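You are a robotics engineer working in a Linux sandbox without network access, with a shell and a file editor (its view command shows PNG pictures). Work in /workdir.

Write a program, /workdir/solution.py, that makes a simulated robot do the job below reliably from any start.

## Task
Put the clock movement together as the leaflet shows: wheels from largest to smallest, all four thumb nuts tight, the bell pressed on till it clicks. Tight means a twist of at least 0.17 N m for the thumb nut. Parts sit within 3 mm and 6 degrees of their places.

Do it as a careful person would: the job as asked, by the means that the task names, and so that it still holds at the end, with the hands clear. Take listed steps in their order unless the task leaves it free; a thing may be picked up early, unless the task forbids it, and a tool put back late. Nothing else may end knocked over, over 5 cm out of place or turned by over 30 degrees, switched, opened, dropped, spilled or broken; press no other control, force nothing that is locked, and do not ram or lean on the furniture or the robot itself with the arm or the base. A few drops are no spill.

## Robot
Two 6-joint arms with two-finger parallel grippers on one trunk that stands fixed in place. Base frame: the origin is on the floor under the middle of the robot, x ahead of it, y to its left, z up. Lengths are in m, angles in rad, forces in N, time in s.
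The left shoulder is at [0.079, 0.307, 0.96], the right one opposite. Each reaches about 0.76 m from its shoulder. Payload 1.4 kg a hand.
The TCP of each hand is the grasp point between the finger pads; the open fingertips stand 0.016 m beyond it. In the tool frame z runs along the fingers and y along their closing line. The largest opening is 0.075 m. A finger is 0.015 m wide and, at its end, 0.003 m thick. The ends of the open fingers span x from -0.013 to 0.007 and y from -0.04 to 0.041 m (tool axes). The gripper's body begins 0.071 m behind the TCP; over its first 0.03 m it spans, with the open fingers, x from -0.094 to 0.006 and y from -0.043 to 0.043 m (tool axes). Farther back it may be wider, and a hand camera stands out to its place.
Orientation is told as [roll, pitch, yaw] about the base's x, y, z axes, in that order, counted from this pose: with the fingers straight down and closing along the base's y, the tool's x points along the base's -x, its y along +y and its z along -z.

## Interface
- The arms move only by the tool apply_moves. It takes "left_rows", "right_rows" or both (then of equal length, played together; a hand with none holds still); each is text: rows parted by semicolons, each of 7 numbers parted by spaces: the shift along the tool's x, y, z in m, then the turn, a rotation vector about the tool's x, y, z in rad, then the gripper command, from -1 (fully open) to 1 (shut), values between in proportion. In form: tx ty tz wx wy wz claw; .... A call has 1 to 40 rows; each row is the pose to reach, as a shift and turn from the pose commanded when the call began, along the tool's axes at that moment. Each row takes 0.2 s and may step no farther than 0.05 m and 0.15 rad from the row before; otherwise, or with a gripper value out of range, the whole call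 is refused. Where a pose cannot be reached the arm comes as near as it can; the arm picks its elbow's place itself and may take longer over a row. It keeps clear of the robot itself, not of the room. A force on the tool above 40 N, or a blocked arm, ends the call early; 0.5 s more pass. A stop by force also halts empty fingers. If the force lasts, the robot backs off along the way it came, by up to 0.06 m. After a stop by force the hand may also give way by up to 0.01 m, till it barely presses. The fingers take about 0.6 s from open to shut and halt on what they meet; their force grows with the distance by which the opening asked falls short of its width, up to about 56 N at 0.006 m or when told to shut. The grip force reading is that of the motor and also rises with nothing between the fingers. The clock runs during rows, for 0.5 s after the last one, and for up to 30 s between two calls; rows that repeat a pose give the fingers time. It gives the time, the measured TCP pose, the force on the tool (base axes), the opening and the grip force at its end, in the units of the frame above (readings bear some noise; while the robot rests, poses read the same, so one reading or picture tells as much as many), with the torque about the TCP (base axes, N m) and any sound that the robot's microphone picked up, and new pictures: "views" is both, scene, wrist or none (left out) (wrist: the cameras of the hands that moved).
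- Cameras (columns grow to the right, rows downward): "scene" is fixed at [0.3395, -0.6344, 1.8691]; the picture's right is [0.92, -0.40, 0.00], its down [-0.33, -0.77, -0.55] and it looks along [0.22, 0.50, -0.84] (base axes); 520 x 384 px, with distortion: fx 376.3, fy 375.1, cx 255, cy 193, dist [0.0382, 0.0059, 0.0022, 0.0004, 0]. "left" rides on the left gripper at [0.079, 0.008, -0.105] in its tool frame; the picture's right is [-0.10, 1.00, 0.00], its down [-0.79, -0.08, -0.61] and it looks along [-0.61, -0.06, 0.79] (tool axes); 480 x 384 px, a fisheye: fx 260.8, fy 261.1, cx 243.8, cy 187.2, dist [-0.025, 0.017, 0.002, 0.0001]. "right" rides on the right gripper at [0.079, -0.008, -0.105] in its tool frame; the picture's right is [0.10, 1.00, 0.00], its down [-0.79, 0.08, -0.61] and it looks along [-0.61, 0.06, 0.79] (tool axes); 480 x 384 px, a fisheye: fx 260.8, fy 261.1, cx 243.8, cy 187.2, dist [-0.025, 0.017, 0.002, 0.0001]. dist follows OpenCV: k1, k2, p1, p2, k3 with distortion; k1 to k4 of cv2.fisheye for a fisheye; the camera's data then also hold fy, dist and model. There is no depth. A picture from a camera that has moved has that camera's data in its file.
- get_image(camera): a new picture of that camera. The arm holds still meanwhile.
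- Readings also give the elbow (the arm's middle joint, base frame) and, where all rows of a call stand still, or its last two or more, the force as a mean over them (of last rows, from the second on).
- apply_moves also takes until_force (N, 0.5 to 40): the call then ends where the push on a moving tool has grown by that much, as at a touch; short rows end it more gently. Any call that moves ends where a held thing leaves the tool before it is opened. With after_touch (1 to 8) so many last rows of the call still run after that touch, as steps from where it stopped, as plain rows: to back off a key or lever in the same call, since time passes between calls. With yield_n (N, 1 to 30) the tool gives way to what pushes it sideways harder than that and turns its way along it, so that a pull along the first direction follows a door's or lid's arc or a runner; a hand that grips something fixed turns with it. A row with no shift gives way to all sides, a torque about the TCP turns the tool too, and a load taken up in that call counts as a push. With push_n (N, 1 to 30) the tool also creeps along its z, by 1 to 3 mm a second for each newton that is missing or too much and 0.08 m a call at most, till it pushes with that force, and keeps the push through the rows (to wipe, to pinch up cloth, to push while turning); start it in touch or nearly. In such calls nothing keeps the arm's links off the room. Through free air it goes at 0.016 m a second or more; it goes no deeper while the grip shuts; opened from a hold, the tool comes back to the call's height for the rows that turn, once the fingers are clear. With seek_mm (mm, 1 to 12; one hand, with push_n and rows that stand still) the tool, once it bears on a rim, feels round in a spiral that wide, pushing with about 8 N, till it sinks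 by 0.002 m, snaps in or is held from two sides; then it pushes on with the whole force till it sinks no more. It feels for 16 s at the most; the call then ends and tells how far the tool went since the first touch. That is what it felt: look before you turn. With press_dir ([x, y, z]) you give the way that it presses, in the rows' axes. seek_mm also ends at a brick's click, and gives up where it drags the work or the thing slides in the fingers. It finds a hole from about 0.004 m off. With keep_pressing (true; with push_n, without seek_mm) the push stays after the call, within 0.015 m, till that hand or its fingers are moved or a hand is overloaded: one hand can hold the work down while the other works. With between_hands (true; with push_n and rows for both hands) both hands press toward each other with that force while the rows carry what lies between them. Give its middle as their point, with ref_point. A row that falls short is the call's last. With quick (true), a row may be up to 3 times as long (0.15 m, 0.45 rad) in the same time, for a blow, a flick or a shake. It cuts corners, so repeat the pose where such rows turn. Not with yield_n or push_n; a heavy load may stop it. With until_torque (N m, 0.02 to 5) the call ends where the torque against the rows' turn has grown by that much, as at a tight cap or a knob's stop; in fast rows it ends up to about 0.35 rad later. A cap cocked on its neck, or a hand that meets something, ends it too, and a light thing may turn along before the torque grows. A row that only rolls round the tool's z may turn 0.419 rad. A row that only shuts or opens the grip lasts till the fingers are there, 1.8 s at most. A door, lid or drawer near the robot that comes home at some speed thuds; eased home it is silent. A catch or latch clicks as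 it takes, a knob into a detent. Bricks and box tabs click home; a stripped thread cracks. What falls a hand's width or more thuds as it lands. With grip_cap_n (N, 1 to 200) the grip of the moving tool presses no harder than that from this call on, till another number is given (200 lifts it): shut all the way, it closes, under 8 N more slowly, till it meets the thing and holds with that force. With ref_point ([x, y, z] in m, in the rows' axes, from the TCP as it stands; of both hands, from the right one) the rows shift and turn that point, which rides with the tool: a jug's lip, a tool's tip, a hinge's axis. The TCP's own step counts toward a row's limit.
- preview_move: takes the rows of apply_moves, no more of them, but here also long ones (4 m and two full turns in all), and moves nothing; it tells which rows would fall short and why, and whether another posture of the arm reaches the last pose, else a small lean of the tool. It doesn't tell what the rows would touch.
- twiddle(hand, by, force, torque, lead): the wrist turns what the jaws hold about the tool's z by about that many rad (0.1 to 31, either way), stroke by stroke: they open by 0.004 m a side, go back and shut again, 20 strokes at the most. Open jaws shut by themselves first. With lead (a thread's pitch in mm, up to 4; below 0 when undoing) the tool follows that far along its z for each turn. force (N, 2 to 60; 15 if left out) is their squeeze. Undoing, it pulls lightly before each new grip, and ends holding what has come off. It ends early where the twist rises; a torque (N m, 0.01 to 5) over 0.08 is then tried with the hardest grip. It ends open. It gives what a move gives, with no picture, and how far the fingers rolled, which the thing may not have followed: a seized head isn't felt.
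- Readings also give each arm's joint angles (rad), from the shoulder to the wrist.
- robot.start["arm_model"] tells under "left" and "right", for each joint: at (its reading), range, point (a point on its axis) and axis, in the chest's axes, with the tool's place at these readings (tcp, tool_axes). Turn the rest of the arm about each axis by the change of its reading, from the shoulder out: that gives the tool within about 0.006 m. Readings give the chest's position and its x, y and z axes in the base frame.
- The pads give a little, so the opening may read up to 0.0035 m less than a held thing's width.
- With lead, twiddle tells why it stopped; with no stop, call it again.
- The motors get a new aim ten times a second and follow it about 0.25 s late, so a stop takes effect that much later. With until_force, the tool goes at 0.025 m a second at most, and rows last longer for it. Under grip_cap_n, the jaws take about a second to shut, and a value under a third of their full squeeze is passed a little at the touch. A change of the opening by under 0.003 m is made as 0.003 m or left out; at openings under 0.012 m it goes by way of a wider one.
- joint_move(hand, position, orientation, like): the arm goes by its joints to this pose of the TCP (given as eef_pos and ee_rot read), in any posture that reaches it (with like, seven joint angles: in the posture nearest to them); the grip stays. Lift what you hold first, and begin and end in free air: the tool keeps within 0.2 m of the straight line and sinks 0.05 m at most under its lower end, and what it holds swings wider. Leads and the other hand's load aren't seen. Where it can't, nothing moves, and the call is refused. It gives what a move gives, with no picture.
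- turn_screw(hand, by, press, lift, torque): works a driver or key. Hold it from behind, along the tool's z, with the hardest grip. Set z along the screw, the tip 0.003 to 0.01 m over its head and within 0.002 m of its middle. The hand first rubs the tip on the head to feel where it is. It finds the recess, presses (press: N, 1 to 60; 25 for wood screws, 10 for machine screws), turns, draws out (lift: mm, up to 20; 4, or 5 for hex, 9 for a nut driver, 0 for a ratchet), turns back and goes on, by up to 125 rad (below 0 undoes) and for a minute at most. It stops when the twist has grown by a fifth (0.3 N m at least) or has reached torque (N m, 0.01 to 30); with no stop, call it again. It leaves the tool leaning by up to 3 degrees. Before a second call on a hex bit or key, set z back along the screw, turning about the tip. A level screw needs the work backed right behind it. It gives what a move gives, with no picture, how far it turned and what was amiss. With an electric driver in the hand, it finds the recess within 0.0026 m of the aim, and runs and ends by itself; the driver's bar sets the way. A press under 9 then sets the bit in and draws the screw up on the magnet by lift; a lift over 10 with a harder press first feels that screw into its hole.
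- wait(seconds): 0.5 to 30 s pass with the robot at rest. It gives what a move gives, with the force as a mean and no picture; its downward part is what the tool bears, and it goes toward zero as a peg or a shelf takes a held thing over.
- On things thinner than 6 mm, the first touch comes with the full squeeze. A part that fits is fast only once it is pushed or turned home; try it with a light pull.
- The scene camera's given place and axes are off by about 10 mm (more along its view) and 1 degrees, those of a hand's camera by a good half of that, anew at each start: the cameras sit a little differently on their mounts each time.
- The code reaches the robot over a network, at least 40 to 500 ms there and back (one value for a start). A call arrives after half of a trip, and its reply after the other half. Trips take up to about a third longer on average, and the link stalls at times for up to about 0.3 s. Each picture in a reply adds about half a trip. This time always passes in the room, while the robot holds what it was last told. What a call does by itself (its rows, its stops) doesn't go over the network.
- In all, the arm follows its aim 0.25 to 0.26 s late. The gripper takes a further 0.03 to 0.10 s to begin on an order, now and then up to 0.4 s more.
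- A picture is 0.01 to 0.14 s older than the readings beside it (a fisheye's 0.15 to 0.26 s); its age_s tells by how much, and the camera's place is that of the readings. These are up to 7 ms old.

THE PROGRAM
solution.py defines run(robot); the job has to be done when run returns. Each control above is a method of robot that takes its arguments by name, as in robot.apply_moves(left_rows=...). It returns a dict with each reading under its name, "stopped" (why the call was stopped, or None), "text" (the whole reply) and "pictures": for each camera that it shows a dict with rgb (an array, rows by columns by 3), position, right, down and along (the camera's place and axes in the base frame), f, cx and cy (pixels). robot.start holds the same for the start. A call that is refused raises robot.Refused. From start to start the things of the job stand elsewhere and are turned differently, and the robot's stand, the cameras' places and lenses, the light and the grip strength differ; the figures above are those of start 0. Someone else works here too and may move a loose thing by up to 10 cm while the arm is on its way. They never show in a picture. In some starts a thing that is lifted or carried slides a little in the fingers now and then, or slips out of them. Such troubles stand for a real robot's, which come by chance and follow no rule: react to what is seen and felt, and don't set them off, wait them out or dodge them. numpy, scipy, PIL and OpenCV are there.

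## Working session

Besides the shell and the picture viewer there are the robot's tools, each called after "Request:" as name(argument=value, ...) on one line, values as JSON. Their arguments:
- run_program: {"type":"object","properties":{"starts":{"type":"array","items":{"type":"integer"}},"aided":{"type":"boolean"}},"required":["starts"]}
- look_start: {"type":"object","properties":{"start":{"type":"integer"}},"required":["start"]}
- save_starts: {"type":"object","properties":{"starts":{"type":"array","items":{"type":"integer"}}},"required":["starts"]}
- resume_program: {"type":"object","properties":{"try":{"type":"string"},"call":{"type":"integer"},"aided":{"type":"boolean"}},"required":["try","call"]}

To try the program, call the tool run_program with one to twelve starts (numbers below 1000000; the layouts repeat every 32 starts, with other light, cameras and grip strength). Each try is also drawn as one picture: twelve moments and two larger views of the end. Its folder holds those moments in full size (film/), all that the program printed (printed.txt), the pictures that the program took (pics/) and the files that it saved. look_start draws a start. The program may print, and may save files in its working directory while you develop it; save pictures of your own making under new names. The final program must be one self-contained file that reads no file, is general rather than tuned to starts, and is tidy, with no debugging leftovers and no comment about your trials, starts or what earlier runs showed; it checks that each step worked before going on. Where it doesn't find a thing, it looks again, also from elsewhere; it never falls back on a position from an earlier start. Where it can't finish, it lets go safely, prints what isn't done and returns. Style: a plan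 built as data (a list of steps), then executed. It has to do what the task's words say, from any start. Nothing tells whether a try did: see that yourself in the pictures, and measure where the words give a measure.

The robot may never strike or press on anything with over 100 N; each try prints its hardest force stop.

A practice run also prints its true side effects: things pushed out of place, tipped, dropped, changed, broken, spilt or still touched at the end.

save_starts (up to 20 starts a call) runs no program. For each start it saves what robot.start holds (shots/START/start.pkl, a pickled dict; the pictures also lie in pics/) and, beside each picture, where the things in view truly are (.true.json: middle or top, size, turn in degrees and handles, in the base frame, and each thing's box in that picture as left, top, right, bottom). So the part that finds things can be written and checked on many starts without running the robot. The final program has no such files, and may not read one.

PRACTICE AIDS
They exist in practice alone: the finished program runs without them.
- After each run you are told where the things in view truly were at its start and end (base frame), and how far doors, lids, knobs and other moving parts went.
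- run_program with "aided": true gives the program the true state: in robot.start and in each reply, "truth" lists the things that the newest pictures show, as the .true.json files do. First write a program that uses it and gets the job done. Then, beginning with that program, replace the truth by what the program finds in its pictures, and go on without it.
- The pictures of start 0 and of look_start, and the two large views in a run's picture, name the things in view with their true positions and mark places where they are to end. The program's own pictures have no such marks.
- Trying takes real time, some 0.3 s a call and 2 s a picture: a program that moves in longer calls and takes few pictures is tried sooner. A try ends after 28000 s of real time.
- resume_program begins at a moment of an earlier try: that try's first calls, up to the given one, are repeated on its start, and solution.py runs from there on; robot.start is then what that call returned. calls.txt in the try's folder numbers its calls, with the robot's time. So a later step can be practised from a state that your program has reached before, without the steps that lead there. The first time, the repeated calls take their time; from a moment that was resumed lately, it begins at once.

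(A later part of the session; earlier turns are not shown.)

```bash
cd /workdir; cat src/10_math.py src/20_shapes.py
```

```text
"""Puts the clock movement together.

The hand cameras fit outline models of the parts to their pictures. One Kalman filter holds the places of the parts
together with the errors of the arms' joint readings, so every move is aimed at what was last seen.
"""
import math
from dataclasses import dataclass, field
from functools import lru_cache
from itertools import groupby, takewhile

import cv2
import numpy as np
from scipy.spatial.transform import Rotation

MM = 0.001
DEG = math.pi / 180
BENCH = 0.76
UP = np.array([0.0, 0.0, 1.0])


class Trouble(Exception):
    """A step did not work."""


# ---------------------------------------------------------------- poses (4 x 4 matrices)

def spin(vector):
    return cv2.Rodrigues(np.asarray(vector, float))[0]


def pose(place=(0, 0, 0), axes=None):
    out = np.eye(4)
    out[:3, 3] = place
    if axes is not None:
        out[:3, :3] = axes
    return out


def upright(x, y, z, yaw=0.0):
    return pose((x, y, z), spin(UP * yaw))


def inverse(a):
    return pose(-a[:3, :3].T @ a[:3, 3], a[:3, :3].T)


def nudged(a, step):
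    """The pose after a shift and a turn along its own axes."""
    return a @ pose(step[:3], spin(step[3:]))


def step_between(a, b):
    turn = a[:3, :3].T @ b[:3, :3]
    sine = np.array([turn[2, 1] - turn[1, 2], turn[0, 2] - turn[2, 0], turn[1, 0] - turn[0, 1]]) / 2
    small = np.trace(turn) > 2.9999
    return np.r_[a[:3, :3].T @ (b[:3, 3] - a[:3, 3]), sine if small else Rotation.from_matrix(turn).as_rotvec()]


def shifted(a, by):
    return pose(a[:3, 3] + by, a[:3, :3])


def carried(a, points):
    return points @ a[:3, :3].T + a[:3, 3]


def yaw_of(a):
    return math.atan2(a[1, 0], a[0, 0])


def wrapped(angle, period=2 * math.pi):
    return (angle + period / 2) % period - period / 2


def unit(vectors):
    return vectors / (np.linalg.norm(vectors, axis=-1, keepdims=True) + 1e-12)


def spread(flat, height, lean, yaw):
    """Standard deviations of a pose, given in mm and degrees."""
    return np.array([flat * MM, flat * MM, height * MM, lean * DEG, lean * DEG, yaw * DEG])


# ---------------------------------------------------------------- the arms' kinematics

DOWN = np.diag([-1.0, 1.0, -1.0])
SHOULDER = {'left': np.array([0.06, 0.3, 0.96]), 'right': np.array([0.06, -0.3, 0.96])}
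JOINT_AXES = np.array([[0, 0, 1], [0, 1, 0], [0, 1, 0], [0, 1, 0], [1, 0, 0], [0, 0, 1]], float)
LINKS = np.array([[0.02, 0, 0], [0, 0, 0.264], [-0.06, 0, 0.245], [0, 0, 0.074], [0, 0, 0], [0.044, 0, 0.1663]])
JOINT_LOW = np.array([-2.58, -1.536, 0.035, -1.536, -1.536, -2.059])
JOINT_HIGH = np.array([2.58, 2.059, 3.054, 1.536, 1.536, 2.059])


def tool_pose(side, joints):
    place, axes = SHOULDER[side], np.eye(3)
    for angle, axis, link in zip(joints, JOINT_AXES, LINKS):
        axes = axes @ spin(axis * angle)
        place = place + axes @ link
    return pose(place, axes)


def joints_for(side, tool):
    """The joint angles for a tool pose, and the length by which the arm could stretch farther."""
    axes = tool[:3, :3]
    wrist = tool[:3, 3] - axes @ LINKS[5] - SHOULDER[side]
    swing = math.atan2(wrist[1], wrist[0])
    local = spin(-UP * swing) @ axes
    pitch = math.atan2(local[0, 2], local[2, 2]) % (2 * math.pi)
    out = math.hypot(wrist[0], wrist[1]) - LINKS[0, 0] - LINKS[3, 2] * math.sin(pitch)
    rise = wrist[2] - LINKS[3, 2] * math.cos(pitch)
    upper, fore, span = LINKS[1, 2], math.hypot(LINKS[2, 0], LINKS[2, 2]), math.hypot(out, rise)
    bend = math.acos(min(1, max(-1, (span ** 2 - upper ** 2 - fore ** 2) / (2 * upper * fore))))
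    shoulder = math.atan2(out, rise) - math.atan2(fore * math.sin(bend), upper + fore * math.cos(bend))
    elbow = bend + math.atan2(-LINKS[2, 0], LINKS[2, 2])
    joints = [swing, shoulder, elbow, pitch - shoulder - elbow, -math.asin(min(1, max(-1, local[1, 2]))),
              math.atan2(local[1, 0], local[1, 1])]
    return np.array(joints), upper + fore - span


def hand_pose(place, heading, tilt):
    """The tool at a place, its fingers closing level and leaning from straight down toward the heading."""
    return pose(place, spin(UP * heading) @ spin((0, -tilt, 0)) @ DOWN)


# ---------------------------------------------------------------- shapes of the things (mm, from the middle of the foot)

# How the inside of an edge differs from its outside, as weights on the logarithms of red, green and blue.
DARK, SOOT, GREY, BLUE, BRASS, MIRROR, GREEN, COPPER, PALE, ANY = range(10)
TONES = np.array([[-.5, -.4, -.1], [-.9, 0, .25], [-.8, 0, .9], [0, -1, 1], [.2, .7, -.8], [.35, 1.15, -2],
                  [-1, .7, .1], [.4, -.4, -.6], [-.2, .4, .3]], np.float32)


@dataclass
class Edge:
    points: np.ndarray
    along: np.ndarray
    inward: np.ndarray
    tone: int
    weight: float = 1.0
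    bulge: float = 0.0
    facing: int = 0
    drop: float = 0.0
    slack: float = 0.3


@dataclass
class Solid:
    """An upright cylinder (depth None) or box."""
    radius: float
    low: float
    high: float
    at: tuple = (0, 0)
    depth: float = None

    def beside(self, points):
        x, y = points[..., 0] / MM - self.at[0], points[..., 1] / MM - self.at[1]
        return (np.hypot(x, y) - self.radius if self.depth is None else np.maximum(abs(x) - self.radius, abs(y) - self.depth)) * MM

    def distance(self, points):
        return np.maximum(self.beside(points), np.maximum(self.low * MM - points[..., 2], points[..., 2] - self.high * MM))

    def hides(self, eye, points):
        start, way = points / MM - [*self.at, 0], (eye - points) / MM + 1e-9
        ends = [((self.low - start[:, 2]) / way[:, 2], (self.high - start[:, 2]) / way[:, 2])]
        if self.depth is None:
            a, b = (way[:, :2] ** 2).sum(1), (way[:, :2] * start[:, :2]).sum(1)
            root = np.sqrt(np.maximum(0, b * b - a * ((start[:, :2] ** 2).sum(1) - self.radius ** 2)))
            ends.append(((-b - root) / a, (-b + root) / a))
        else:
            ends += [((-half - start[:, k]) / way[:, k], (half - start[:, k]) / way[:, k])
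                     for k, half in enumerate((self.radius, self.depth))]
        enter, leave = np.min(ends, 1).max(0).clip(0), np.max(ends, 1).min(0).clip(None, 1)
        return (leave - enter) * np.linalg.norm(way, axis=1) > 1.0


class Drawers:
    """All that lies behind the plane x = 0, and upright ridges that cover the columns of knobs in front of it."""
    PITCH, KNOB_RADIUS, KNOB_LENGTH = 178, 16, 27

    def distance(self, points):
        x, y, _ = np.moveaxis(points / MM, -1, 0)
        return np.minimum(-x, np.maximum(abs(wrapped(y, self.PITCH)) - self.KNOB_RADIUS, -x - self.KNOB_LENGTH)) * MM

    @staticmethod
    def hides(_, points):
        return np.zeros(len(points), bool)


def ring(radius, z, tone, at=(0, 0), weight=1.0, hollow=False, facing=0):
    """A level circle; with facing 1 only the half toward the eye counts, with -1 only the other."""
    count = int(np.clip(radius * 2.4, 8, 40))
    angles = np.arange(count) * 2 * math.pi / count
    out = np.c_[np.cos(angles), np.sin(angles), np.zeros(count)]
    return [Edge(out * radius + [*at, z], np.cross(UP, out) * 2 * math.pi * radius / count, out if hollow else -out, tone, weight,
                 facing=facing)]


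def line(a, b, inward, tone, weight=1.0, bulge=0.0, pitch=6):
    a, b = np.array(a, float), np.array(b, float)
    count = max(1, round(np.linalg.norm(b - a) / pitch))
    points = a + (b - a) * ((np.arange(count) + 0.5) / count)[:, None]
    return [Edge(points, np.tile((b - a) / count, (count, 1)), np.tile(inward, (count, 1)), tone, weight, bulge)]


def oblong(half_x, half_y, z, tone, at=(0, 0), hollow=False, drop=0.0, slack=0.3):
    """A level rectangle; where its side face shows, the outline lies lower by the drop."""
    corners = np.array([[1, 1, 0], [-1, 1, 0], [-1, -1, 0], [1, -1, 0]]) * [half_x, half_y, 0] + [*at, z]
    sides = []
    for a, b in zip(corners, np.roll(corners, -1, 0)):
        way = unit(b - a)
        sides += line(a + 2 * way, b - 2 * way, np.cross(UP, way) * (-1 if hollow else 1), tone)
    return [Edge(*(np.vstack([getattr(side, name) for side in sides]) for name in ('points', 'along', 'inward')), tone, drop=drop, slack=slack)]


def rod(radius, low, high, tone, at=(0, 0), weight=1.0):
    """The two outlines of an upright cylinder; where they lie depends on the view."""
    left, right = (line((*at, low), (*at, high), np.array([side, 0, 0]), tone, pitch=4.5)[0] for side in (1, -1))
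    return [Edge(*(np.vstack([getattr(left, name), getattr(right, name)]) for name in ('points', 'along', 'inward')),
                 tone, weight, radius)]


def ball(radius, z, tone, at=(0, 0), weight=1.0):
    """The outline of a ball: a circle that faces the eye."""
    edge = ring(radius, z, tone)[0]
    return [Edge(np.tile([*at, z], (len(edge.points), 1)), edge.along, edge.inward, tone, weight, -radius)]


class Shape:
    """A fit counts if the share of the edges is in view, within the range, and if it reaches the score it needs."""

    def __init__(self, edges, solids, round_=True, needs=0.47, share=0.25, range_=None):
        self.edges, self.solids, self.round, self.needs, self.share = edges, solids, round_, needs, share
        self.range = range_ or (0.36 if round_ else 0.45)
        self.points, self.along = (np.vstack([getattr(edge, name) for edge in edges]) * MM for name in ('points', 'along'))
        self.inward = np.vstack([edge.inward for edge in edges]).astype(float)
        self.group = np.concatenate([[k] * len(edge.points) for k, edge in enumerate(edges)])
        self.tone, self.weight, self.bulge, self.facing, self.drop = (
            np.array([getattr(edge, name) for edge in edges])[self.group] for name in ('tone', 'weight', 'bulge', 'facing', 'drop'))

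    def seen_from(self, eye):
        """Points on the edges, the ways along and inward from them, and which of them are hidden by the thing itself."""
        along, inward = self.along.copy(), self.inward.copy()
        view = unit(eye - self.points)
        side = unit(np.cross(UP, view))
        over = np.cross(view, side)
        curved, balls = self.bulge != 0, self.bulge < 0
        inward[curved] = (side * inward[:, :1] + over * inward[:, 1:2])[curved]
        along[balls] = (side * along[:, :1] + over * along[:, 1:2])[balls]
        away = (inward * view).sum(1)
        points = self.points - (inward * abs(self.bulge)[:, None] + UP * (self.drop * (away < 0))[:, None]) * MM
        return points, along, inward, self.hides(eye, points) | (self.facing * away > 0)

    def hides(self, eye, points):
        return np.any([solid.hides(eye, points) for solid in self.solids] + [np.zeros(len(points), bool)], 0)

    def distance(self, points):
        return np.min([solid.distance(points) for solid in self.solids], 0)


PLATE_TOP, PIN_TOP, STUD_TOP = 31, 65, 87
WHEEL_HEIGHT, HUB_RADIUS, PILLAR_HEIGHT, NUT_HEIGHT, NUT_RADIUS = 40, 7.1, 42, 14, 12.6
FRONT_SHEET, POST_TOP, POST_RADIUS, POST_PIN_TOP, BELL_HEIGHT = 3, 23, 6.5, 33, 28
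FRONT_SEAT, FRONT_TOP, THREAD_START, BELL_SEAT = 73, 76, 82, 85
BAIZE, REST_HEIGHT = 8, 10
STUDS = [(60, 39.4), (-60, 39.4), (-60, -39.4), (60, -39.4)]
PINS = [(-35.9, -2), (-4.35, 10.6), (18.25, -9.7), (39.05, 6.5)]
WHEEL_PEGS = [(-28.1, 30.4), (-105.2, 30.4), (44.8, 30.4), (107.9, 30.4)]
PILLAR_PEGS = [(-85.1, -37.6), (-29.1, -37.6), (26.9, -37.6), (82.9, -37.6)]


def wheel(radius, z, tone, edges=(), solids=()):
    top = ring(HUB_RADIUS, WHEEL_HEIGHT, GREY) + ring(1.6, WHEEL_HEIGHT, DARK, weight=3)
    return Shape(top + ring(radius, z, tone) + list(edges),
                 [Solid(HUB_RADIUS - 1.2, 0, WHEEL_HEIGHT - 0.2), Solid(radius - 1, z - 3, z - 0.3), *solids])


def label(y, z):
    """A drawer's label, on the plane x = 0."""
    edge, stand = oblong(10, 15, 0, PALE)[0], np.array([[0, 0, 1], [0, 1, 0], [1, 0, 0]])
    return Edge(edge.points @ stand + [0, y, z], edge.along @ stand, edge.inward @ stand, PALE)


def sheet(z):
    """The outlines of the front plate and of its two windows. The glint on their bevels shifts them in a picture."""
    windows = [edge for x in (-32.3, 32.3) for edge in oblong(24.7, 28.2, z - 0.5, MIRROR, (x, 0), True, 2.2, 0.8)]
    return oblong(72.5, 51.4, z - 0.5, MIRROR, drop=2.2, slack=0.8) + windows


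def stacked(shape, x, y, z):
    return [Solid(part.radius, part.low + z, part.high + z, (part.at[0] + x, part.at[1] + y), part.depth) for part in shape.solids]


FOOT = ring(6.4, 1.6, DARK, facing=1)
BACK_PLATE = Shape(
    oblong(72.3, 51.5, PLATE_TOP, BRASS)
    + [edge for at in STUDS for edge in rod(3.2, 75, 84, GREY, at, 1.5) + ring(3.05, 74.2, GREY, at, 0.7, facing=1)
       + ring(2.6, 87.3, GREY, at, 0.7, facing=-1) + rod(2.5, PLATE_TOP + 2, 72, ANY, at, 0.2)]
    + [edge for at in PINS for edge in ball(2.05, 65.1, GREY, at, 1.2)],
    [Solid(82, 0, 24, depth=60), Solid(71.8, 0, PLATE_TOP - 0.3, depth=51)]
    + [Solid(2.2, 0, STUD_TOP, at) for at in STUDS] + [Solid(1.2, 0, PIN_TOP - 2, at) for at in PINS], False)
FRONT_PLATE = Shape(
    sheet(FRONT_SHEET) + [edge for at in STUDS for edge in ring(2.9, FRONT_SHEET, DARK, at)]
    + rod(POST_RADIUS, FRONT_SHEET + 2, POST_TOP - 1, ANY, weight=0.4) + ball(2.5, 31.9, GREY),
    [Solid(71.5, 0, FRONT_SHEET - 0.3, (0, y), 11) for y in (-39.7, 39.7)]
    + [Solid(6.5, 0, FRONT_SHEET - 0.3, (x, 0), 28) for x in (-65, 0, 65)]
    + [Solid(POST_RADIUS - 0.5, 0, POST_TOP), Solid(1.8, 0, POST_PIN_TOP - 3)], False)
TRAY = Shape(oblong(123.1, 54.7, BAIZE, GREEN), [Solid(130, 0, BAIZE - 0.3, depth=62)], False, 0.6)
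REST = Shape([edge for x in (-35, 35) for edge in oblong(5, 56, REST_HEIGHT, PALE, (x, 0), drop=REST_HEIGHT)],
             [Solid(4.5, 0, REST_HEIGHT - 0.3, (x, 0), 56) for x in (-35, 35)] + [Solid(30, 0, 5, depth=6)], False)
CHEST = Shape([label(y, z) for y in np.arange(-2, 3) * Drawers.PITCH for z in (95, 209)], [Drawers()], False,
              share=0.12, range_=1.0)
WHEELS = [wheel(25.4, 4.6, BRASS, ring(21.7, 17.2, BRASS), [Solid(21.2, 0, 16.9)]),
          wheel(23, 20.1, BRASS, ring(15.6, 20.1, BRASS, hollow=True)),
          wheel(18.3, 23.1, BRASS, ring(12, 23.1, BRASS, hollow=True) + FOOT),
          wheel(13.2, 27.4, ANY, ring(13.2, 27.4, GREY, weight=0.3) + ring(8.7, 27.4, ANY, hollow=True, weight=0.5) + FOOT)]
PILLAR = Shape(ring(7.8, 42.3, BLUE, facing=-1) + ring(3.25, 41, DARK) + ring(7.6, 0.5, DARK, facing=1)
               + rod(5.7, 10, 14, DARK) + rod(6.6, 19, 23, DARK) + rod(5.7, 28, 32, DARK),
               [Solid(5.3, 0, 40.5), Solid(7.2, 0, 3), Solid(7.2, 38, 40.5)])
NUT = Shape(ring(11.85, NUT_HEIGHT, GREY, facing=-1) + ring(11.85, 12.3, GREY, weight=0.7, facing=1)
            + ring(2.6, NUT_HEIGHT, DARK, weight=2.5), [Solid(NUT_RADIUS - 0.5, 0, NUT_HEIGHT - 0.2)], needs=0.42, range_=0.42)
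BELL = Shape(ring(21.8, 0.7, COPPER) + ring(7.5, 25.4, ANY, weight=0.5), [Solid(21, 1, 4), Solid(17, 0, 10), Solid(6, 0, BELL_HEIGHT - 3.5)],
             range_=0.42)
MOVEMENT = Shape(
    oblong(72.3, 51.5, PLATE_TOP, BRASS) + sheet(FRONT_TOP) + ball(2.5, FRONT_SEAT + 31.9, GREY)
    + [edge for at in PINS for edge in ring(HUB_RADIUS, PLATE_TOP + WHEEL_HEIGHT - 0.3, GREY, at)]
    + [edge for at in STUDS for edge in rod(3.2, 78, 85, GREY, at, 1.5) + ring(2.6, 87.3, GREY, at, 0.7, facing=-1)
       + rod(5.7, 41, 45, BLUE, at) + rod(6.6, 50, 54, BLUE, at) + ring(7.6, 31.5, BLUE, at, facing=1)],
    BACK_PLATE.solids + stacked(FRONT_PLATE, 0, 0, FRONT_SEAT) + [Solid(5.2, PLATE_TOP, FRONT_SEAT, at) for at in STUDS]
    + [solid for shape, at in zip(WHEELS, PINS) for solid in stacked(shape, *at, PLATE_TOP)], False, 0.42)

# A finger's outline in the tool frame, y counted from its pad: the back edge, the end, then the outer edge.
FINGER = np.array([[-62.5, 3, -50], [-9.1, -0.2, 12.4], [5.3, 0.15, 16], [5.4, 2.85, 16], [6.2, 7.5, -12.1], [6.3, 23.4, -50]])
FINGER_PARTS = [np.vstack([FINGER[1:5], [[-30, 1, -12], [6.2, 0, -12]]]),
                np.vstack([FINGER[[0, 4, 5]], [[-30, 1, -12], [6.2, 0, -12], [6.3, 2, -62], [6.3, 24, -62]]])]


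@lru_cache
def hand_points(opening):
    """Points on the fingers, on the gripper's body and round the camera, in the tool frame."""
    finger = []
    for z in (16, 12, 8, 4, 0, -5, -10, -16, -23, -31, -40, -50, -60):
        rear, thick = np.interp(z, (-60, 12.4, 16), (-71, -9.1, 3)), np.interp(z, (-60, -50, -12, 16), (24, 23.4, 7.5, 2.9))
        for part in np.linspace(0, 1, 3 + int((6 - rear) / 5)):
            finger += [(6 + (rear - 6) * part, y, z) for y in (0, thick + (3 - thick) * part)]
    finger = np.array(finger) + [0, opening / MM / 2, 0]
    body = [(x, y, z) for x in np.linspace(-94, 6, 8) for y in np.linspace(-43, 43, 7) for z in (-71, -115)]
    camera = [(79 + x, y, -105 + z) for x in (-22, 0, 22) for y in (-30, -10, 10, 30) for z in (-22, 0, 16)]
    return np.vstack([finger, finger * [1, -1, 1], body, camera]) * MM


def fingers(opening):
    edges = []
    for side in (1, -1):
        corners = (FINGER + [0, opening / MM / 2, 0]) * [1, side, 1]
        parts = [(0.25, 0.95, (1, side, -1)), (0.1, 0.9, (0, side, -1)), (0.1, 0.9, (-1, 0, -1)),
                 (0.05, 0.95, (0, -side, 0)), (0.05, 0.75, (0, -side, 0))]
        for a, b, (first, last, inward) in zip(corners, corners[1:], parts):
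            edges += line(a + (b - a) * first, a + (b - a) * last, unit(np.array(inward, float)), SOOT, pitch=4)
    return Shape(edges, [], False)
```

```bash
cd /workdir; cat src/30_vision.py src/40_belief.py src/45_sight.py
```

```text
# ---------------------------------------------------------------- fitting shapes to pictures

@dataclass
class Fit:
    """Where a shape lies in a camera's frame, and what its edges alone tell about a further step from there."""
    pose: np.ndarray
    information: np.ndarray
    pull: np.ndarray
    score: float
    shown: float
    detail: dict = field(default_factory=dict)
    good: bool = False


class Picture:
    EDGE = 0.03

    def __init__(self, data):
        self.focal, self.centre = np.array([data['f'], data['fy']]), np.array([data['cx'], data['cy']])
        self.bend = np.array(data['dist'])
        self.rgb = np.asarray(data['rgb'], np.float32)
        self.size = np.array(self.rgb.shape[1::-1])
        soft = cv2.GaussianBlur(self.rgb, (0, 0), 0.6) + 0.2 * np.median(self.rgb[10:160].mean(2)) + 3
        self.colours = np.log(soft).astype(np.float32)
        self.blind = np.zeros(self.rgb.shape[:2], np.uint8)
        self.slopes = {}

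    def pixels(self, points):
        radius = np.hypot(points[..., 0], points[..., 1]) + 1e-12
        angle = np.arctan2(radius, points[..., 2])
        scale = angle * np.polyval([*self.bend[::-1], 1], angle * angle) / radius
        return points[..., :2] * scale[..., None] * self.focal + self.centre

    def cover(self, points):
        """Marks the hull of these points as hidden."""
        hull = cv2.convexHull(self.pixels(points).clip(-2000, 2000).round().astype(np.int32))
        cv2.fillConvexPoly(self.blind, hull, 1)
        cv2.polylines(self.blind, [hull], True, 1, 4)

    def shows(self, pixels):
        inside = ((pixels > 3) & (pixels < self.size - 4)).all(-1)
        at = (pixels * inside[..., None]).round().astype(int)
        return inside & (self.blind[at[..., 1], at[..., 0]] == 0)

    def slope(self, blur):
        """The gradient of the colours, by rows, columns, direction and colour."""
        if blur not in self.slopes:
            soft = cv2.GaussianBlur(self.colours, (0, 0), blur)
            self.slopes[blur] = np.stack([cv2.Sobel(soft, cv2.CV_32F, *order) for order in ((1, 0), (0, 1))], 2) * (blur + 1) / 16
        return self.slopes[blur]

    @staticmethod
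    def toned(rise, tones):
        signed = (rise * TONES[np.minimum(tones, ANY - 1)]).sum(-1)
        return np.where(tones == ANY, np.linalg.norm(rise, axis=-1) * 0.5, signed)

    def trace(self, shape, at, screens):
        """The shape's edges in the picture: where they are, how they run and how a step of the shape moves them."""
        eye = inverse(at)[:3, 3]
        points, along, inward, hidden = shape.seen_from(eye)
        seen = carried(at, points)
        for other, place in screens:
            local = inverse(place)
            hidden |= other.hides(local[:3, 3], carried(local, seen))
        pixels = self.pixels(seen)
        moves = np.stack([(self.pixels(seen + 1e-5 * axis) - pixels) / 1e-5 for axis in at[:3, :3].T], -1)
        along = np.einsum('nij,nj->ni', moves, along)
        normal = unit(along[:, ::-1] * [1, -1])
        normal *= np.sign(np.einsum('ni,nij,nj->n', normal, moves, inward))[:, None]
        moves = np.concatenate([moves, np.cross(points[:, None], moves)], -1)
        weight = shape.weight * (~hidden & self.shows(pixels)) * np.minimum(1, np.linalg.norm(along, axis=1) / 2 + 0.3)
        return pixels, along, normal, moves, weight

    def edges_near(self, pixels, along, normal, tones, reach):
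        """For each point the way along its normal to the best edge of its tone, and that edge's strength."""
        ways = np.arange(-reach - 1.5, reach + 1.6, 0.5)
        grid = (pixels[:, None, None] + np.linspace(-0.4, 0.4, 5)[:, None, None] * along[:, None, None]
                + ways[:, None] * normal[:, None, None]).reshape(-1, len(ways), 2).astype(np.float32)
        values = cv2.remap(self.colours, grid, None, cv2.INTER_CUBIC, borderMode=cv2.BORDER_REPLICATE)
        values = values.reshape(len(pixels), 5, len(ways), -1).mean(1)
        rise, ways = self.toned(values[:, 4:] - values[:, :-4], tones[:, None]) / 2, ways[2:-2]
        before, here, after = rise[:, :-2], rise[:, 1:-1], rise[:, 2:]
        worth = np.where((here >= before) & (here > after), here, 0).clip(0) * np.exp(-(ways[1:-1] / reach) ** 2)
        best = (np.arange(len(pixels)), worth.argmax(1))
        fine = (before[best] - after[best]) / np.minimum(before[best] - 2 * here[best] + after[best], -1e-6) / 4
        return ways[1:-1][best[1]] + fine.clip(-0.25, 0.25), np.where(worth[best] > 0, here[best], 0)

    def guesses(self, shape, at, covariance, screens):
        """The steps, among many that the covariance allows, after which the shape lies best on edges."""
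        pixels, _, normal, moves, weight = self.trace(shape, at, screens)
        use = np.flatnonzero(weight > 0)
        if len(use) < 6:
            return [np.zeros(6)]
        use = use[::max(1, len(use) // 70)]
        root = np.linalg.cholesky(covariance)
        across = np.einsum('ni,nij->nj', normal[use], moves[use]) @ root
        _, sizes, axes = np.linalg.svd(across / math.sqrt(len(use)), full_matrices=False)
        if sizes[0] < 0.7:
            return [np.zeros(6)]
        blur = 1.0 if sizes[0] < 4 or shape.round else 2.0
        while True:
            ticks = [np.arange(-count, count + 1) * blur / size for size in sizes[:4] for count in [int(3 * size / blur)]]
            if np.prod([len(tick) for tick in ticks]) < 30000:
                break
            blur += 0.5
        tries = np.stack(np.meshgrid(*ticks), -1).reshape(-1, 4)
        tries = tries[(tries ** 2).sum(1) < 11]
        steps = tries @ axes[:4] @ root.T
        where = (pixels[use] + np.einsum('nij,kj->kni', moves[use], steps)).round().astype(int).clip(0, self.size - 1)
        rise = np.einsum('knic,ni->knc', self.slope(blur)[where[..., 1], where[..., 0]], normal[use].astype(np.float32))
        strength = self.toned(rise, shape.tone[use]).clip(0) * (self.blind[where[..., 1], where[..., 0]] == 0)
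        scores = (strength / (strength + 1.5 * self.EDGE)) @ weight[use] / weight[use].sum() - 0.004 * (tries ** 2).sum(1)
        found = []
        while len(found) < 4 and scores.max() > (0.75 * found[0][0] if found else -1):
            best = scores.argmax()
            found.append((scores[best], steps[best]))
            scores[np.linalg.norm((tries - tries[best]) * sizes[:4], axis=1) < 2.5 * blur] = -2
        return [step for _, step in found]

    def refine(self, shape, expected, covariance, step, screens, reaches):
        groups = np.eye(len(shape.edges))[shape.group]
        belief = np.diag(np.r_[np.zeros(6), [edge.slack ** -2 for edge in shape.edges]])
        prior = np.linalg.inv(covariance)
        for reach in reaches:
            at = nudged(expected, step)
            pixels, along, normal, moves, weight = self.trace(shape, at, screens)
            way, strength = self.edges_near(pixels, along, normal, shape.tone, reach)
            sure = strength ** 2 / (strength ** 2 + self.EDGE ** 2)
            rows = np.hstack([np.einsum('ni,nij->nj', normal, moves), groups])
            miss = way
            for _ in range(3):
                trust = 2.5 * weight * sure / (1 + (miss / (reach / 3)) ** 2)
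                information, pull = rows.T @ (rows * trust[:, None]) + belief, rows.T @ (trust * way)
                whole = information.copy()
                whole[:6, :6] += prior
                change = np.linalg.solve(whole, pull - np.r_[prior @ step, np.zeros(len(shape.edges))])
                miss = way - rows @ change
            step = step + change[:6]
        coupling = information[:6, 6:] @ np.linalg.inv(information[6:, 6:])
        agrees = sure * np.exp(-(miss / 1.0) ** 2)
        return Fit(at, information[:6, :6] - coupling @ information[6:, :6], pull[:6] - coupling @ pull[6:],
                   (agrees @ weight) / (weight.sum() + 2), weight.sum() / shape.weight.sum(),
                   dict(pixels=pixels, normal=normal, moves=moves, weight=weight, way=way, trust=trust, agrees=agrees,
                        surprise=step @ prior @ step))

    def fit(self, shape, expected, covariance, screens=()):
        covariance = covariance + np.eye(6) * 1e-10
        reaches = (3, 2, 2) if shape.round else (6, 4, 3, 2, 2)
        fits = [self.refine(shape, expected, covariance, step, screens, reaches)
                for step in self.guesses(shape, expected, covariance, screens)]
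        return max(fits, key=lambda fit: fit.score - 0.004 * fit.detail['surprise'])

    def level_edges(self, camera, grid, tone):
        """On a level grid of points: the way in which the tone rises, of length near 1 at an edge, and what is in view."""
        pixels = self.pixels(carried(inverse(camera), grid)).astype(np.float32)
        shown = self.shows(pixels).astype(np.float32)
        level = cv2.GaussianBlur(cv2.remap(self.colours, pixels, None, cv2.INTER_LINEAR) @ TONES[tone], (0, 0), 0.8)
        rise = np.dstack(np.gradient(level))
        return np.dstack([rise / (np.linalg.norm(rise, axis=2, keepdims=True) + self.EDGE), np.ones_like(shown)]) * shown[..., None]

    def scan(self, camera, shape, middle, reach, count):
        """Upright poses round a middle at which the shape's level edges lie best on edges, each with its score."""
        pitch = (1.5 if shape.round else 3.5) * MM
        use = np.flatnonzero((shape.bulge == 0) & (shape.tone != ANY) & (shape.facing == 0))
        border, size = int(np.linalg.norm(shape.points[use, :2], axis=1).max() / pitch) + 2, int(reach / pitch)
        ticks = np.arange(-size - border, size + border + 1) * pitch
        grid = np.dstack([*np.meshgrid(ticks, ticks, indexing='ij'), np.zeros((len(ticks),) * 2)]) + middle
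        kinds = list(zip(shape.points[use, 2], shape.tone[use]))
        edges = {(z, tone): self.level_edges(camera, grid + UP * z, tone).astype(np.float32) for z, tone in set(kinds)}
        yaws, scores = [0.0] if shape.round else np.arange(0, math.pi, 3 * pitch / (border * pitch) / 2), []
        for yaw in yaws:
            cells, inward = (shape.points[use] @ spin(UP * yaw).T / pitch).round().astype(int) + border, shape.inward[use] @ spin(UP * yaw).T
            total = np.zeros((2 * size + 1, 2 * size + 1, 2), np.float32)
            for kind, (row, column, _), way, weight in zip(kinds, cells, inward, shape.weight[use]):
                total += cv2.transform(edges[kind][row:row + len(total), column:column + len(total)],
                                       weight * np.array([[way[0], way[1], 0], [0, 0, 1]]))
            scores.append(total[..., 0] / np.maximum(total[..., 1], 0.75 * shape.weight[use].sum()))
        best, turn, found = np.max(scores, 0), np.argmax(scores, 0), []
        for _ in range(count):
            row, column = np.unravel_index(best.argmax(), best.shape)
            found.append((best[row, column], upright(*grid[row + border, column + border], yaws[turn[row, column]])))
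            cv2.circle(best, (int(column), int(row)), 6, -1, -1)
        return found


# ---------------------------------------------------------------- what is known, and how well

class Unknown:
    """A pose, or six joint offsets, that the filter estimates."""

    def __init__(self, value, slot):
        self.value, self.slot = value, slot

    def moved(self, start, step):
        self.value = start + step if start.ndim == 1 else nudged(start, step)


class Filter:
    def __init__(self):
        self.unknowns, self.covariance = [], np.zeros((0, 0))

    def add(self, value, sigma):
        size = len(self.covariance)
        self.unknowns.append(Unknown(value, slice(size, size + 6)))
        self.covariance = np.pad(self.covariance, (0, 6))
        self.loosen(self.unknowns[-1], sigma)
        return self.unknowns[-1]

    def loosen(self, unknown, sigma):
        self.covariance[unknown.slot, unknown.slot] += np.diag(sigma ** 2) if sigma.ndim == 1 else sigma

    def reset(self, unknown, value, sigma):
        unknown.value = value
        self.covariance[unknown.slot] = self.covariance[:, unknown.slot] = 0
        self.loosen(unknown, sigma)

    def state(self):
        return [unknown.value for unknown in self.unknowns], self.covariance.copy()

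    def restore(self, state):
        self.covariance = state[1].copy()
        for unknown, value in zip(self.unknowns, state[0]):
            unknown.value = value

    def linearise(self, predict, unknowns):
        expected, slopes = predict(), np.zeros((6, len(self.covariance)))
        for unknown in unknowns:
            value = unknown.value
            for k, step in enumerate(np.eye(6) * 1e-5):
                unknown.moved(value, step)
                slopes[:, unknown.slot.start + k] = step_between(expected, predict()) / 1e-5
            unknown.value = value
        return expected, slopes

    def expect(self, predict, unknowns):
        expected, slopes = self.linearise(predict, unknowns)
        return expected, slopes @ self.covariance @ slopes.T

    def absorb(self, predict, unknowns, fit):
        starts, change = [unknown.value for unknown in self.unknowns], np.zeros(len(self.covariance))
        for _ in range(3):
            expected, slopes = self.linearise(predict, unknowns)
            shared = self.covariance @ slopes.T
            gain = shared @ np.linalg.inv(np.eye(6) + fit.information @ slopes @ shared)
            before, change = change, gain @ (fit.pull + fit.information @ (step_between(expected, fit.pose) + slopes @ change))
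            for unknown, start in zip(self.unknowns, starts):
                unknown.moved(start, change[unknown.slot])
            if abs(change - before).max() < 0.005:
                break
        self.covariance -= gain @ fit.information @ shared.T
        self.covariance = (self.covariance + self.covariance.T) / 2


class Thing:
    """A part; its place is counted from what bears it: another thing, an arm, or (None) the base frame."""

    def __init__(self, belief, name, shape, pinch=0.0, width=0.0):
        """The fingertips take it at the height pinch, where it has that width."""
        self.belief, self.name, self.shape, self.pinch, self.width = belief, name, shape, pinch * MM, width * MM
        self.local, self.bearer, self.found = belief.add(np.eye(4), np.zeros(6)), None, False
        self.screwed = 0.0

    def put(self, bearer, local, sigma):
        self.bearer, self.found = bearer, True
        self.belief.reset(self.local, local, sigma)

    def lose(self):
        self.put(None, upright(*self.place[:2], BENCH), np.zeros(6))
        self.found = False

    def doubt(self, flat, height, lean, yaw):
        return spread(min(flat, 0.05) if self.fast else flat, height, lean, 0.01 if self.shape.round else yaw)

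    @property
    def fast(self):
        """Whether it has been screwed on so far that it can't leave its stud."""
        return self.screwed > 1.5

    @property
    def known(self):
        return self.found and (self.bearer.known if isinstance(self.bearer, Thing) else True)

    @property
    def pose(self):
        return self.bearer.pose @ self.local.value if self.bearer else self.local.value

    @property
    def place(self):
        return self.pose[:3, 3]

    @property
    def unknowns(self):
        return [self.local] + (self.bearer.unknowns if self.bearer else [])


class Limb:
    """Where a tool and its camera truly are, given the joint readings."""
    PLAY = spread(0.9, 0.9, 0.25, 0.25)

    def __init__(self, belief, side, reply):
        self.belief, self.side = belief, side
        self.offsets = belief.add(np.zeros(6), np.array([0.7, 1.2, 1.4, 2.3, 1.8, 2.5]) * DEG)
        self.play = belief.add(np.eye(4), self.PLAY)
        self.read(reply)
        data = reply['pictures'][side]
        left, _, right = np.linalg.svd(np.array([data['right'], data['down'], data['along']]).T)
        self.mount = belief.add(inverse(tool_pose(side, self.joints)) @ pose(data['position'], left @ right), spread(4, 9, 0.5, 0.5))

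    def read(self, reply):
        axes = Rotation.from_euler('xyz', reply[self.side + '_ee_rot']).as_matrix() @ DOWN
        self.joints = joints_for(self.side, pose(reply[self.side + '_eef_pos'], axes))[0]
        self.reply, self.opening = reply, reply[self.side + '_opening']

    @property
    def pose(self):
        return tool_pose(self.side, self.joints + self.offsets.value) @ self.play.value

    @property
    def unknowns(self):
        return [self.offsets, self.play]

    @property
    def camera(self):
        return self.pose @ self.mount.value

    def fit_mount(self, data):
        """Finds the camera's place on the hand from the outline of the fingers."""
        question = (lambda: inverse(self.mount.value), [self.mount])
        fit = Picture(data).fit(fingers(self.opening), *self.belief.expect(*question))
        if fit.score > 0.55:
            self.belief.absorb(*question, fit)
        return fit.score > 0.55

    def picture(self, data):
        """A new picture, with the hand blanked out."""
        picture, to_camera = Picture(data), inverse(self.mount.value)
        for side in (1, -1):
            for part in FINGER_PARTS:
                picture.cover(carried(to_camera, (part * MM + [0, self.opening / 2, 0]) * [1, side, 1]))
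        picture.blind[295:] = 1
        return picture

    def question(self, thing):
        """The thing's pose in this camera, and the unknowns on which it depends."""
        return lambda: inverse(self.camera) @ thing.pose, list(dict.fromkeys([self.mount, *self.unknowns, *thing.unknowns]))


class Look:
    """One picture of one hand, used to update what is known."""

    def __init__(self, limb, things):
        self.limb, self.belief, self.things, self.joints = limb, limb.belief, things, limb.joints
        self.picture = limb.picture(limb.reply['pictures'][limb.side])
        self.fits, self.later = {}, None
        self.belief.loosen(limb.offsets, np.full(6, 0.03 * DEG))
        self.belief.reset(limb.play, np.eye(4), limb.PLAY)

    def __enter__(self):
        """Takes the limb back to where it was for this picture; the joints' play is found anew with each."""
        self.later, self.limb.joints = self.limb.joints, self.joints
        self.belief.reset(self.limb.play, np.eye(4), self.limb.PLAY)
        return self

    def __exit__(self, *_):
        self.limb.joints = self.later
        self.belief.reset(self.limb.play, np.eye(4), self.limb.PLAY)

    def screens(self, thing):
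        """The other things that may stand between the camera and this one."""
        camera, far = self.limb.camera, self.distance(thing)
        return [(other.shape, inverse(camera) @ other.pose) for other in self.things
                if other is not thing and other.known and self.distance(other) < far + 0.1
                and np.linalg.norm(other.place - thing.place) < 0.25]

    def distance(self, thing):
        return np.linalg.norm(thing.place - self.limb.camera[:3, 3])

    def shown(self, thing):
        """The share of the thing's edges that the picture should show."""
        if not thing.known or self.distance(thing) > thing.shape.range:
            return 0
        at = inverse(self.limb.camera) @ thing.pose
        return self.picture.trace(thing.shape, at, self.screens(thing))[-1].sum() / thing.shape.weight.sum() * (at[2, 3] > 0.02)

    def try_fit(self, thing, doubt=None):
        expected, covariance = self.belief.expect(*self.limb.question(thing))
        if doubt is not None:
            covariance = covariance + (np.diag(doubt ** 2) if doubt.ndim == 1 else doubt)
        fit = self.picture.fit(thing.shape, expected, covariance, self.screens(thing))
        vague = math.sqrt(covariance[0, 0] + covariance[1, 1]) > 4 * MM
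        fit.good = fit.score > thing.shape.needs + 0.07 * vague and fit.shown > thing.shape.share * (1 + vague)
        return fit

    def see(self, thing, doubt=None):
        """Finds the thing where it is expected or, failing that, within the doubt; tells whether it did."""
        self.fits.pop(thing, None)
        if self.shown(thing) < thing.shape.share:
            return False
        fit = self.try_fit(thing)
        if doubt is not None and fit.score < thing.shape.needs + 0.15:
            other = self.try_fit(thing, np.hypot(doubt, spread(2, 3, 1.5, 1) * (not thing.shape.round)))
            if other.good and other.score > fit.score + 0.06:
                fit = other
                self.belief.loosen(thing.local, doubt)
                if not thing.shape.round:
                    self.belief.loosen(self.limb.offsets, np.full(6, 0.5 * DEG))
        self.fits[thing] = fit
        if fit.good:
            self.belief.absorb(*self.limb.question(thing), fit)
        return fit.good

    def see_held(self, thing, anew):
        """Finds how the thing sits in the fingers: anew, or where it has plainly slid along their pads or swung between them."""
        closing = thing.local.value[1, :3]
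        slide = np.diag(thing.doubt(0.3, 2, 0.3, 2) ** 2)
        for way in np.r_[np.cross(closing, UP) * 0.7 * MM, 0, 0, 0], np.r_[np.cross(UP * thing.pinch, closing), closing] * 3 * DEG:
            slide = slide + np.outer(way, way)
        self.fits[thing], other = self.try_fit(thing), self.try_fit(thing, slide)
        if other.score > 0.35 and (anew or other.score > self.fits[thing].score + 0.1):
            self.fits[thing] = other
            self.belief.loosen(thing.local, slide / 4 if anew else slide)
            self.belief.absorb(*self.limb.question(thing), other)

    def saw(self, thing):
        return thing in self.fits and self.fits[thing].good
```

```bash
cd /workdir; cat src/50_arm.py src/55_find.py
```

```text
# ---------------------------------------------------------------- moving an arm

PINCH = np.array([-1.5, 0, 11.5]) * MM


def pinching(place, heading, tilt):
    """The tool pose that has the spot between the fingertips at this place."""
    return hand_pose(place, heading, tilt) @ pose(-PINCH)


def between(a, b, part):
    turn = Rotation.from_matrix(b[:3, :3] @ a[:3, :3].T).as_rotvec()
    return pose(a[:3, 3] + (b[:3, 3] - a[:3, 3]) * part, spin(turn * part) @ a[:3, :3])


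def straight(a, b, stride=0.02):
    step = step_between(a, b)
    count = max(1, math.ceil(np.linalg.norm(step[:3]) / stride), math.ceil(np.linalg.norm(step[3:]) / 0.13))
    return [between(a, b, (k + 1) / count) for k in range(count)]


class Arm(Limb):
    """Moves are lists of joint angles as the robot reads them; tool poses are true ones."""
    TREMOR = np.array([11, 25, -25, 20, 20, 20]) / 1000
    WRIST_TREMOR = np.array([0, 0, 0, 17, 19, 17]) / 1000
    STIFFNESS = np.array([75, 78, 70, 10.5, 9, 4.5])

    def __init__(self, robot, belief, side):
        super().__init__(belief, side, robot.start)
        self.robot, self.claw, self.held, self.parked, self.synced = robot, -1.0, None, False, False
        self.aim, self.sag, self.sag_gain = self.joints, np.zeros(6), 1.0
        self.studied, self.sounds = False, []

    @property
    def force(self):
        return np.array(self.reply[self.side + '_contact_force'])

    @property
    def twist(self):
        """How hard the held thing resists a clockwise turn about the upright through the pinch."""
        lever = -self.pose[:3, :3] @ PINCH
        return self.reply[self.side + '_ft_torque'][2] + np.cross(lever, self.force)[2]

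    @property
    def heading(self):
        return math.atan2(-self.pose[0, 1], self.pose[1, 1])

    @property
    def pinch(self):
        return carried(self.pose, PINCH)

    @property
    def aimed(self):
        """Where the present aim would take the tool in free air."""
        return self.pose_at(self.aim - self.sag)

    def distance_to(self, place):
        return np.linalg.norm((place - SHOULDER[self.side])[:2])

    def heading_to(self, place):
        return math.atan2(place[1] - SHOULDER[self.side][1], place[0] - SHOULDER[self.side][0])

    def pose_at(self, joints):
        return tool_pose(self.side, joints + self.offsets.value) @ self.play.value

    def joints_at(self, tool):
        return joints_for(self.side, tool @ inverse(self.play.value))[0] - self.offsets.value

    def aim_at(self, tool):
        return self.joints_at(tool) + self.sag

    def room(self, tool):
        """By how much the pose is within reach, in rad of the joint that is nearest to its end."""
        joints, spare = joints_for(self.side, tool)
        read = joints - self.offsets.value
        return min((read - JOINT_LOW).min(), (JOINT_HIGH - read).min(), read[2] - 0.58, spare * 30)

    def set_opening(self, opening):
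        self.claw = float(np.clip(1 - opening / 0.0375, -1, 1))

    def send(self, aims, look=False, **options):
        """Plays the aims in as many calls as it takes; tells whether they ran to their end."""
        while aims:
            part, aims, start = aims[:40], aims[40:], tool_pose(self.side, self.aim)
            steps = [step_between(start, tool_pose(self.side, aim)) for aim in part]
            rows = ';'.join(' '.join(f'{value:.6f}' for value in (*step, self.claw)) for step in steps)
            views = 'wrist' if look and not aims else 'none'
            self.read(self.robot.apply_moves(**{self.side + '_rows': rows}, views=views, **options))
            self.aim, self.parked = part[-1], False
            self.sounds.append(str(self.reply.get('heard') or ''))
            if self.reply['stopped']:
                self.aim, self.sag_gain, self.synced = self.joints + self.sag, 1.0, False
                return False
        return True

    def move(self, aims, look=False, **options):
        if not self.send(aims, look, **options):
            raise Trouble(f'the {self.side} arm was stopped ({self.reply["stopped"]})')

    def pause(self, rows, look=False):
        self.move([self.aim] * rows, look)

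    def sync(self):
        """In free air: after a stop the robot's own aim is unknown, and a move by the joints sets it anew."""
        tool = tool_pose(self.side, self.joints + self.sag)
        self.aim, self.sag_gain = self.joints + self.sag, 1.0
        self.read(self.robot.joint_move(hand=self.side, position=list(tool[:3, 3]), like=self.reply[self.side + '_joint angles'],
                                        orientation=list(Rotation.from_matrix(tool[:3, :3] @ DOWN).as_euler('xyz'))))
        self.synced = True

    def sweep(self, start, end, stride=0.035):
        count = 1
        while True:
            aims = [start + (end - start) * k / count for k in range(count + 1)]
            tools = [tool_pose(self.side, aim) for aim in aims]
            steps = np.array([step_between(a, b) for a, b in zip(tools, tools[1:])])
            excess = max(np.linalg.norm(steps[:, :3], axis=1).max() / stride, np.linalg.norm(steps[:, 3:], axis=1).max() / 0.12)
            if excess <= 1:
                return aims[1:]
            count = max(count + 1, int(count * excess))

    def through(self, tools, stride=0.035):
        """Aims that lead from the present one through these poses."""
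        aims = [self.aim]
        for tool in tools:
            aims += self.sweep(aims[-1], self.aim_at(tool), stride)
        return aims[1:]

    def line(self, tool, stride=0.02):
        return self.through(straight(self.aimed, tool, stride))

    def raised(self, tool, height):
        """The pose lifted to a height, and drawn toward the shoulder as far as the reach asks."""
        tool = shifted(tool, UP * max(0, height - tool[2, 3]))
        inward = unit((SHOULDER[self.side] - tool[:3, 3]) * [1, 1, 0])
        for _ in range(60):
            if self.joints_at(tool)[2] > 0.66:
                break
            tool = shifted(tool, inward * 0.003)
        return tool

    def lift(self, by, look=False):
        self.sag_gain = 1.0
        self.move(self.line(self.raised(self.pose, self.pose[2, 3] + by), 0.008), look)

    @staticmethod
    def tremor(aim, size, count=8):
        """A fading tremor frees the joints from their friction, so that they come to rest on their aim."""
        return [aim + size * (1 - k / count) * (-1) ** k for k in range(count + 1)]

    def settle(self, aims, look=True):
        self.move(aims + self.tremor(aims[-1], self.TREMOR), look)
        self.sag = self.sag + self.sag_gain * (self.aim - self.joints - self.sag)
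        self.sag_gain = max(0.35, self.sag_gain / 2)

    def trim(self, change, look=False):
        """Turns the wrist's joints by a little while friction holds the others."""
        aim = np.r_[self.aim[:3], (self.joints + self.sag + change)[3:]]
        self.move(self.tremor(aim, self.WRIST_TREMOR, 6), look)

    def nod(self, angle, look=False):
        """Lowers the tool by the shoulder alone: on that arc the other joints' friction cannot lead it astray."""
        aims = self.sweep(self.aim, self.aim + [0, angle, 0, 0, 0, 0], 0.003)
        self.move(aims + aims[-1:] * 2, look)

    def bias(self, force):
        """How far the soft joints' aims have to lie off for the fingertips to push with this force."""
        slopes = [(carried(self.pose_at(self.joints + step), PINCH) - self.pinch) / 1e-4 for step in np.eye(6) * 1e-4]
        return np.array(slopes) @ force / self.STIFFNESS

    def relax(self):
        self.move(self.sweep(self.aim, self.joints + self.sag, 0.01))

    def shut(self, look=False):
        self.claw = 1.0
        self.pause(5, look)

    def open(self, opening):
        self.set_opening(opening)
        self.pause(3)


# ---------------------------------------------------------------- finding the things

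class Finder:
    """The things on the bench, and how they are found in pictures."""

    def __init__(self):
        self.belief, self.things = Filter(), []
        self.chest, self.tray, self.rest = self.add('chest', CHEST), self.add('board', TRAY), self.add('plate rest', REST)
        self.plate, self.front = self.add('back plate', BACK_PLATE), self.add('front plate', FRONT_PLATE, 14, 13)
        names = 'spring barrel', 'large wheel', 'middle wheel', 'small wheel'
        self.wheels = [self.add(*wheel, 2 * HUB_RADIUS) for wheel in zip(names, WHEELS, (25.5, 28, 31, 35))]
        self.pillars = [self.add('pillar', PILLAR, 31, 16) for _ in STUDS]
        self.nuts = [self.add('thumb nut', NUT, 10.5, 2 * NUT_RADIUS) for _ in STUDS]
        self.bell = self.add('bell', BELL, 25, 14)
        for thing, at in zip(self.wheels + self.pillars, WHEEL_PEGS + PILLAR_PEGS):
            thing.put(self.tray, pose(np.array([*at, BAIZE]) * MM), spread(1.2, 0.5, 0.3, 0.01))

    def add(self, *details):
        self.things.append(Thing(self.belief, *details))
        return self.things[-1]

    def evidence(self, thing, looks, most=3):
        """Fits the thing in the pictures that show it best, and sums up by how much they speak for it."""
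        ranks, total = [], 0
        for look in looks:
            with look:
                shown = look.shown(thing)
                ranks.append(shown / look.distance(thing) * (shown > 2 * thing.shape.share))
        for rank, look in sorted(zip(ranks, looks), key=lambda pair: -pair[0])[:most]:
            with look:
                if rank > 0 and (look.see(thing) or thing in look.fits):
                    fit = look.fits[thing]
                    total += min(fit.score - thing.shape.needs, fit.good)
            if total < -0.15:
                break
        return total

    def settle_on(self, thing, guesses, sigma, looks):
        """Of the guessed poses keeps the one that the pictures bear out best, if any. What the thing bears has a say."""
        least = 0.3 if thing is self.rest else 0.12
        start, results = self.belief.state(), []
        for guess in guesses:
            thing.put(None, guess, sigma)
            total = self.evidence(thing, looks)
            if total > least:
                total += sum(max(0, self.evidence(other, looks, 1)) for other in self.things if other.bearer is thing)
            results.append((total, self.belief.state()))
            self.belief.restore(start)
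        best, state = max(results + [(least, start)], key=lambda result: result[0])
        self.belief.restore(state)
        thing.found = best > least
        return thing.found

    def could_stand(self, thing, at):
        """Whether the pose is before the chest and outside the other things."""
        if self.chest.known and not 0.01 < -carried(inverse(self.chest.pose), at[:3, 3])[0] < 0.4:
            return False
        body = np.array([at[:3, 3] + UP * z for z in (0.012, 0.02)])
        aside = (thing, self.chest, self.rest, self.front if thing is self.rest else self.tray)
        return all(other.shape.distance(carried(inverse(other.pose), body)).min() > 0.008 for other in self.things
                   if other.known and other not in aside)

    def spots(self, thing, looks):
        """Poses on the bench at which something like the thing shows, the likeliest first."""
        found = []
        for look in looks:
            with look:
                camera = look.limb.camera
                middle = (camera[:3, 3] + unit(camera[:3, 2] * [1, 1, 0]) * 0.12) * [1, 1, 0] + UP * BENCH
                found += look.picture.scan(camera, thing.shape, middle, 0.24, 14 if thing.shape.round else 2)
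        spots = []
        for _, at in sorted(found, key=lambda pair: -pair[0]):
            if self.could_stand(thing, at) and all(np.linalg.norm(at[:3, 3] - other[:3, 3]) > 0.02 for other in spots):
                spots.append(at)
        return spots

    def find_chest(self, looks):
        guesses = [upright(x, y, BENCH) for x in np.arange(0.55, 0.87, 0.05) for y in (-0.15, -0.09, -0.03)]
        return self.settle_on(self.chest, guesses, spread(15, 1, 0.1, 1), looks)

    def find(self, thing, looks):
        """Looks for a thing that stands on the bench."""
        thing.found = False
        guesses = self.spots(thing, looks)[:8 if thing.shape.round else 4]
        if thing.bearer is self.tray and self.tray.known:
            guesses.append(thing.pose)
        sigma = spread(4, 0.5, 0.3, 0.01) if thing.shape.round else spread(10, 0.5, 0.2, 4)
        if thing in (self.plate, self.tray):
            guesses += [guess @ upright(0, 0, 0, math.pi) for guess in guesses]
        if thing is self.front:
            guesses, sigma = [shifted(guess, UP * REST_HEIGHT * MM / 2) for guess in guesses], spread(10, 5, 3, 4)
        return self.settle_on(thing, guesses, sigma, looks)

    @staticmethod
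    def compare(things, looks):
        for look in looks:
            with look:
                for thing in things:
                    look.see(thing)

    def take_stock(self, looks):
        """Gives up the places of the loose things that these pictures speak against, and looks for all that is missing."""
        large, small = [self.tray, self.front, self.plate, self.rest], [self.bell] + self.nuts + self.wheels + self.pillars
        for group in (large, small):
            loose = [thing for thing in group if thing.bearer in (None, self.tray)]
            for thing in loose:
                if thing.known and thing is not self.rest and self.evidence(thing, looks) < 0:
                    thing.found = False
            for thing in loose:
                if not thing.found:
                    self.find(thing, looks)
            if group is large:
                self.compare([self.chest] + loose, looks)
        if not self.rest.found and self.front.known and self.front.bearer is None and self.front.place[2] > BENCH + 0.005:
            self.rest.put(None, upright(*self.front.place[:2], BENCH, math.pi / 2), spread(8, 0.1, 0.1, 8))
```

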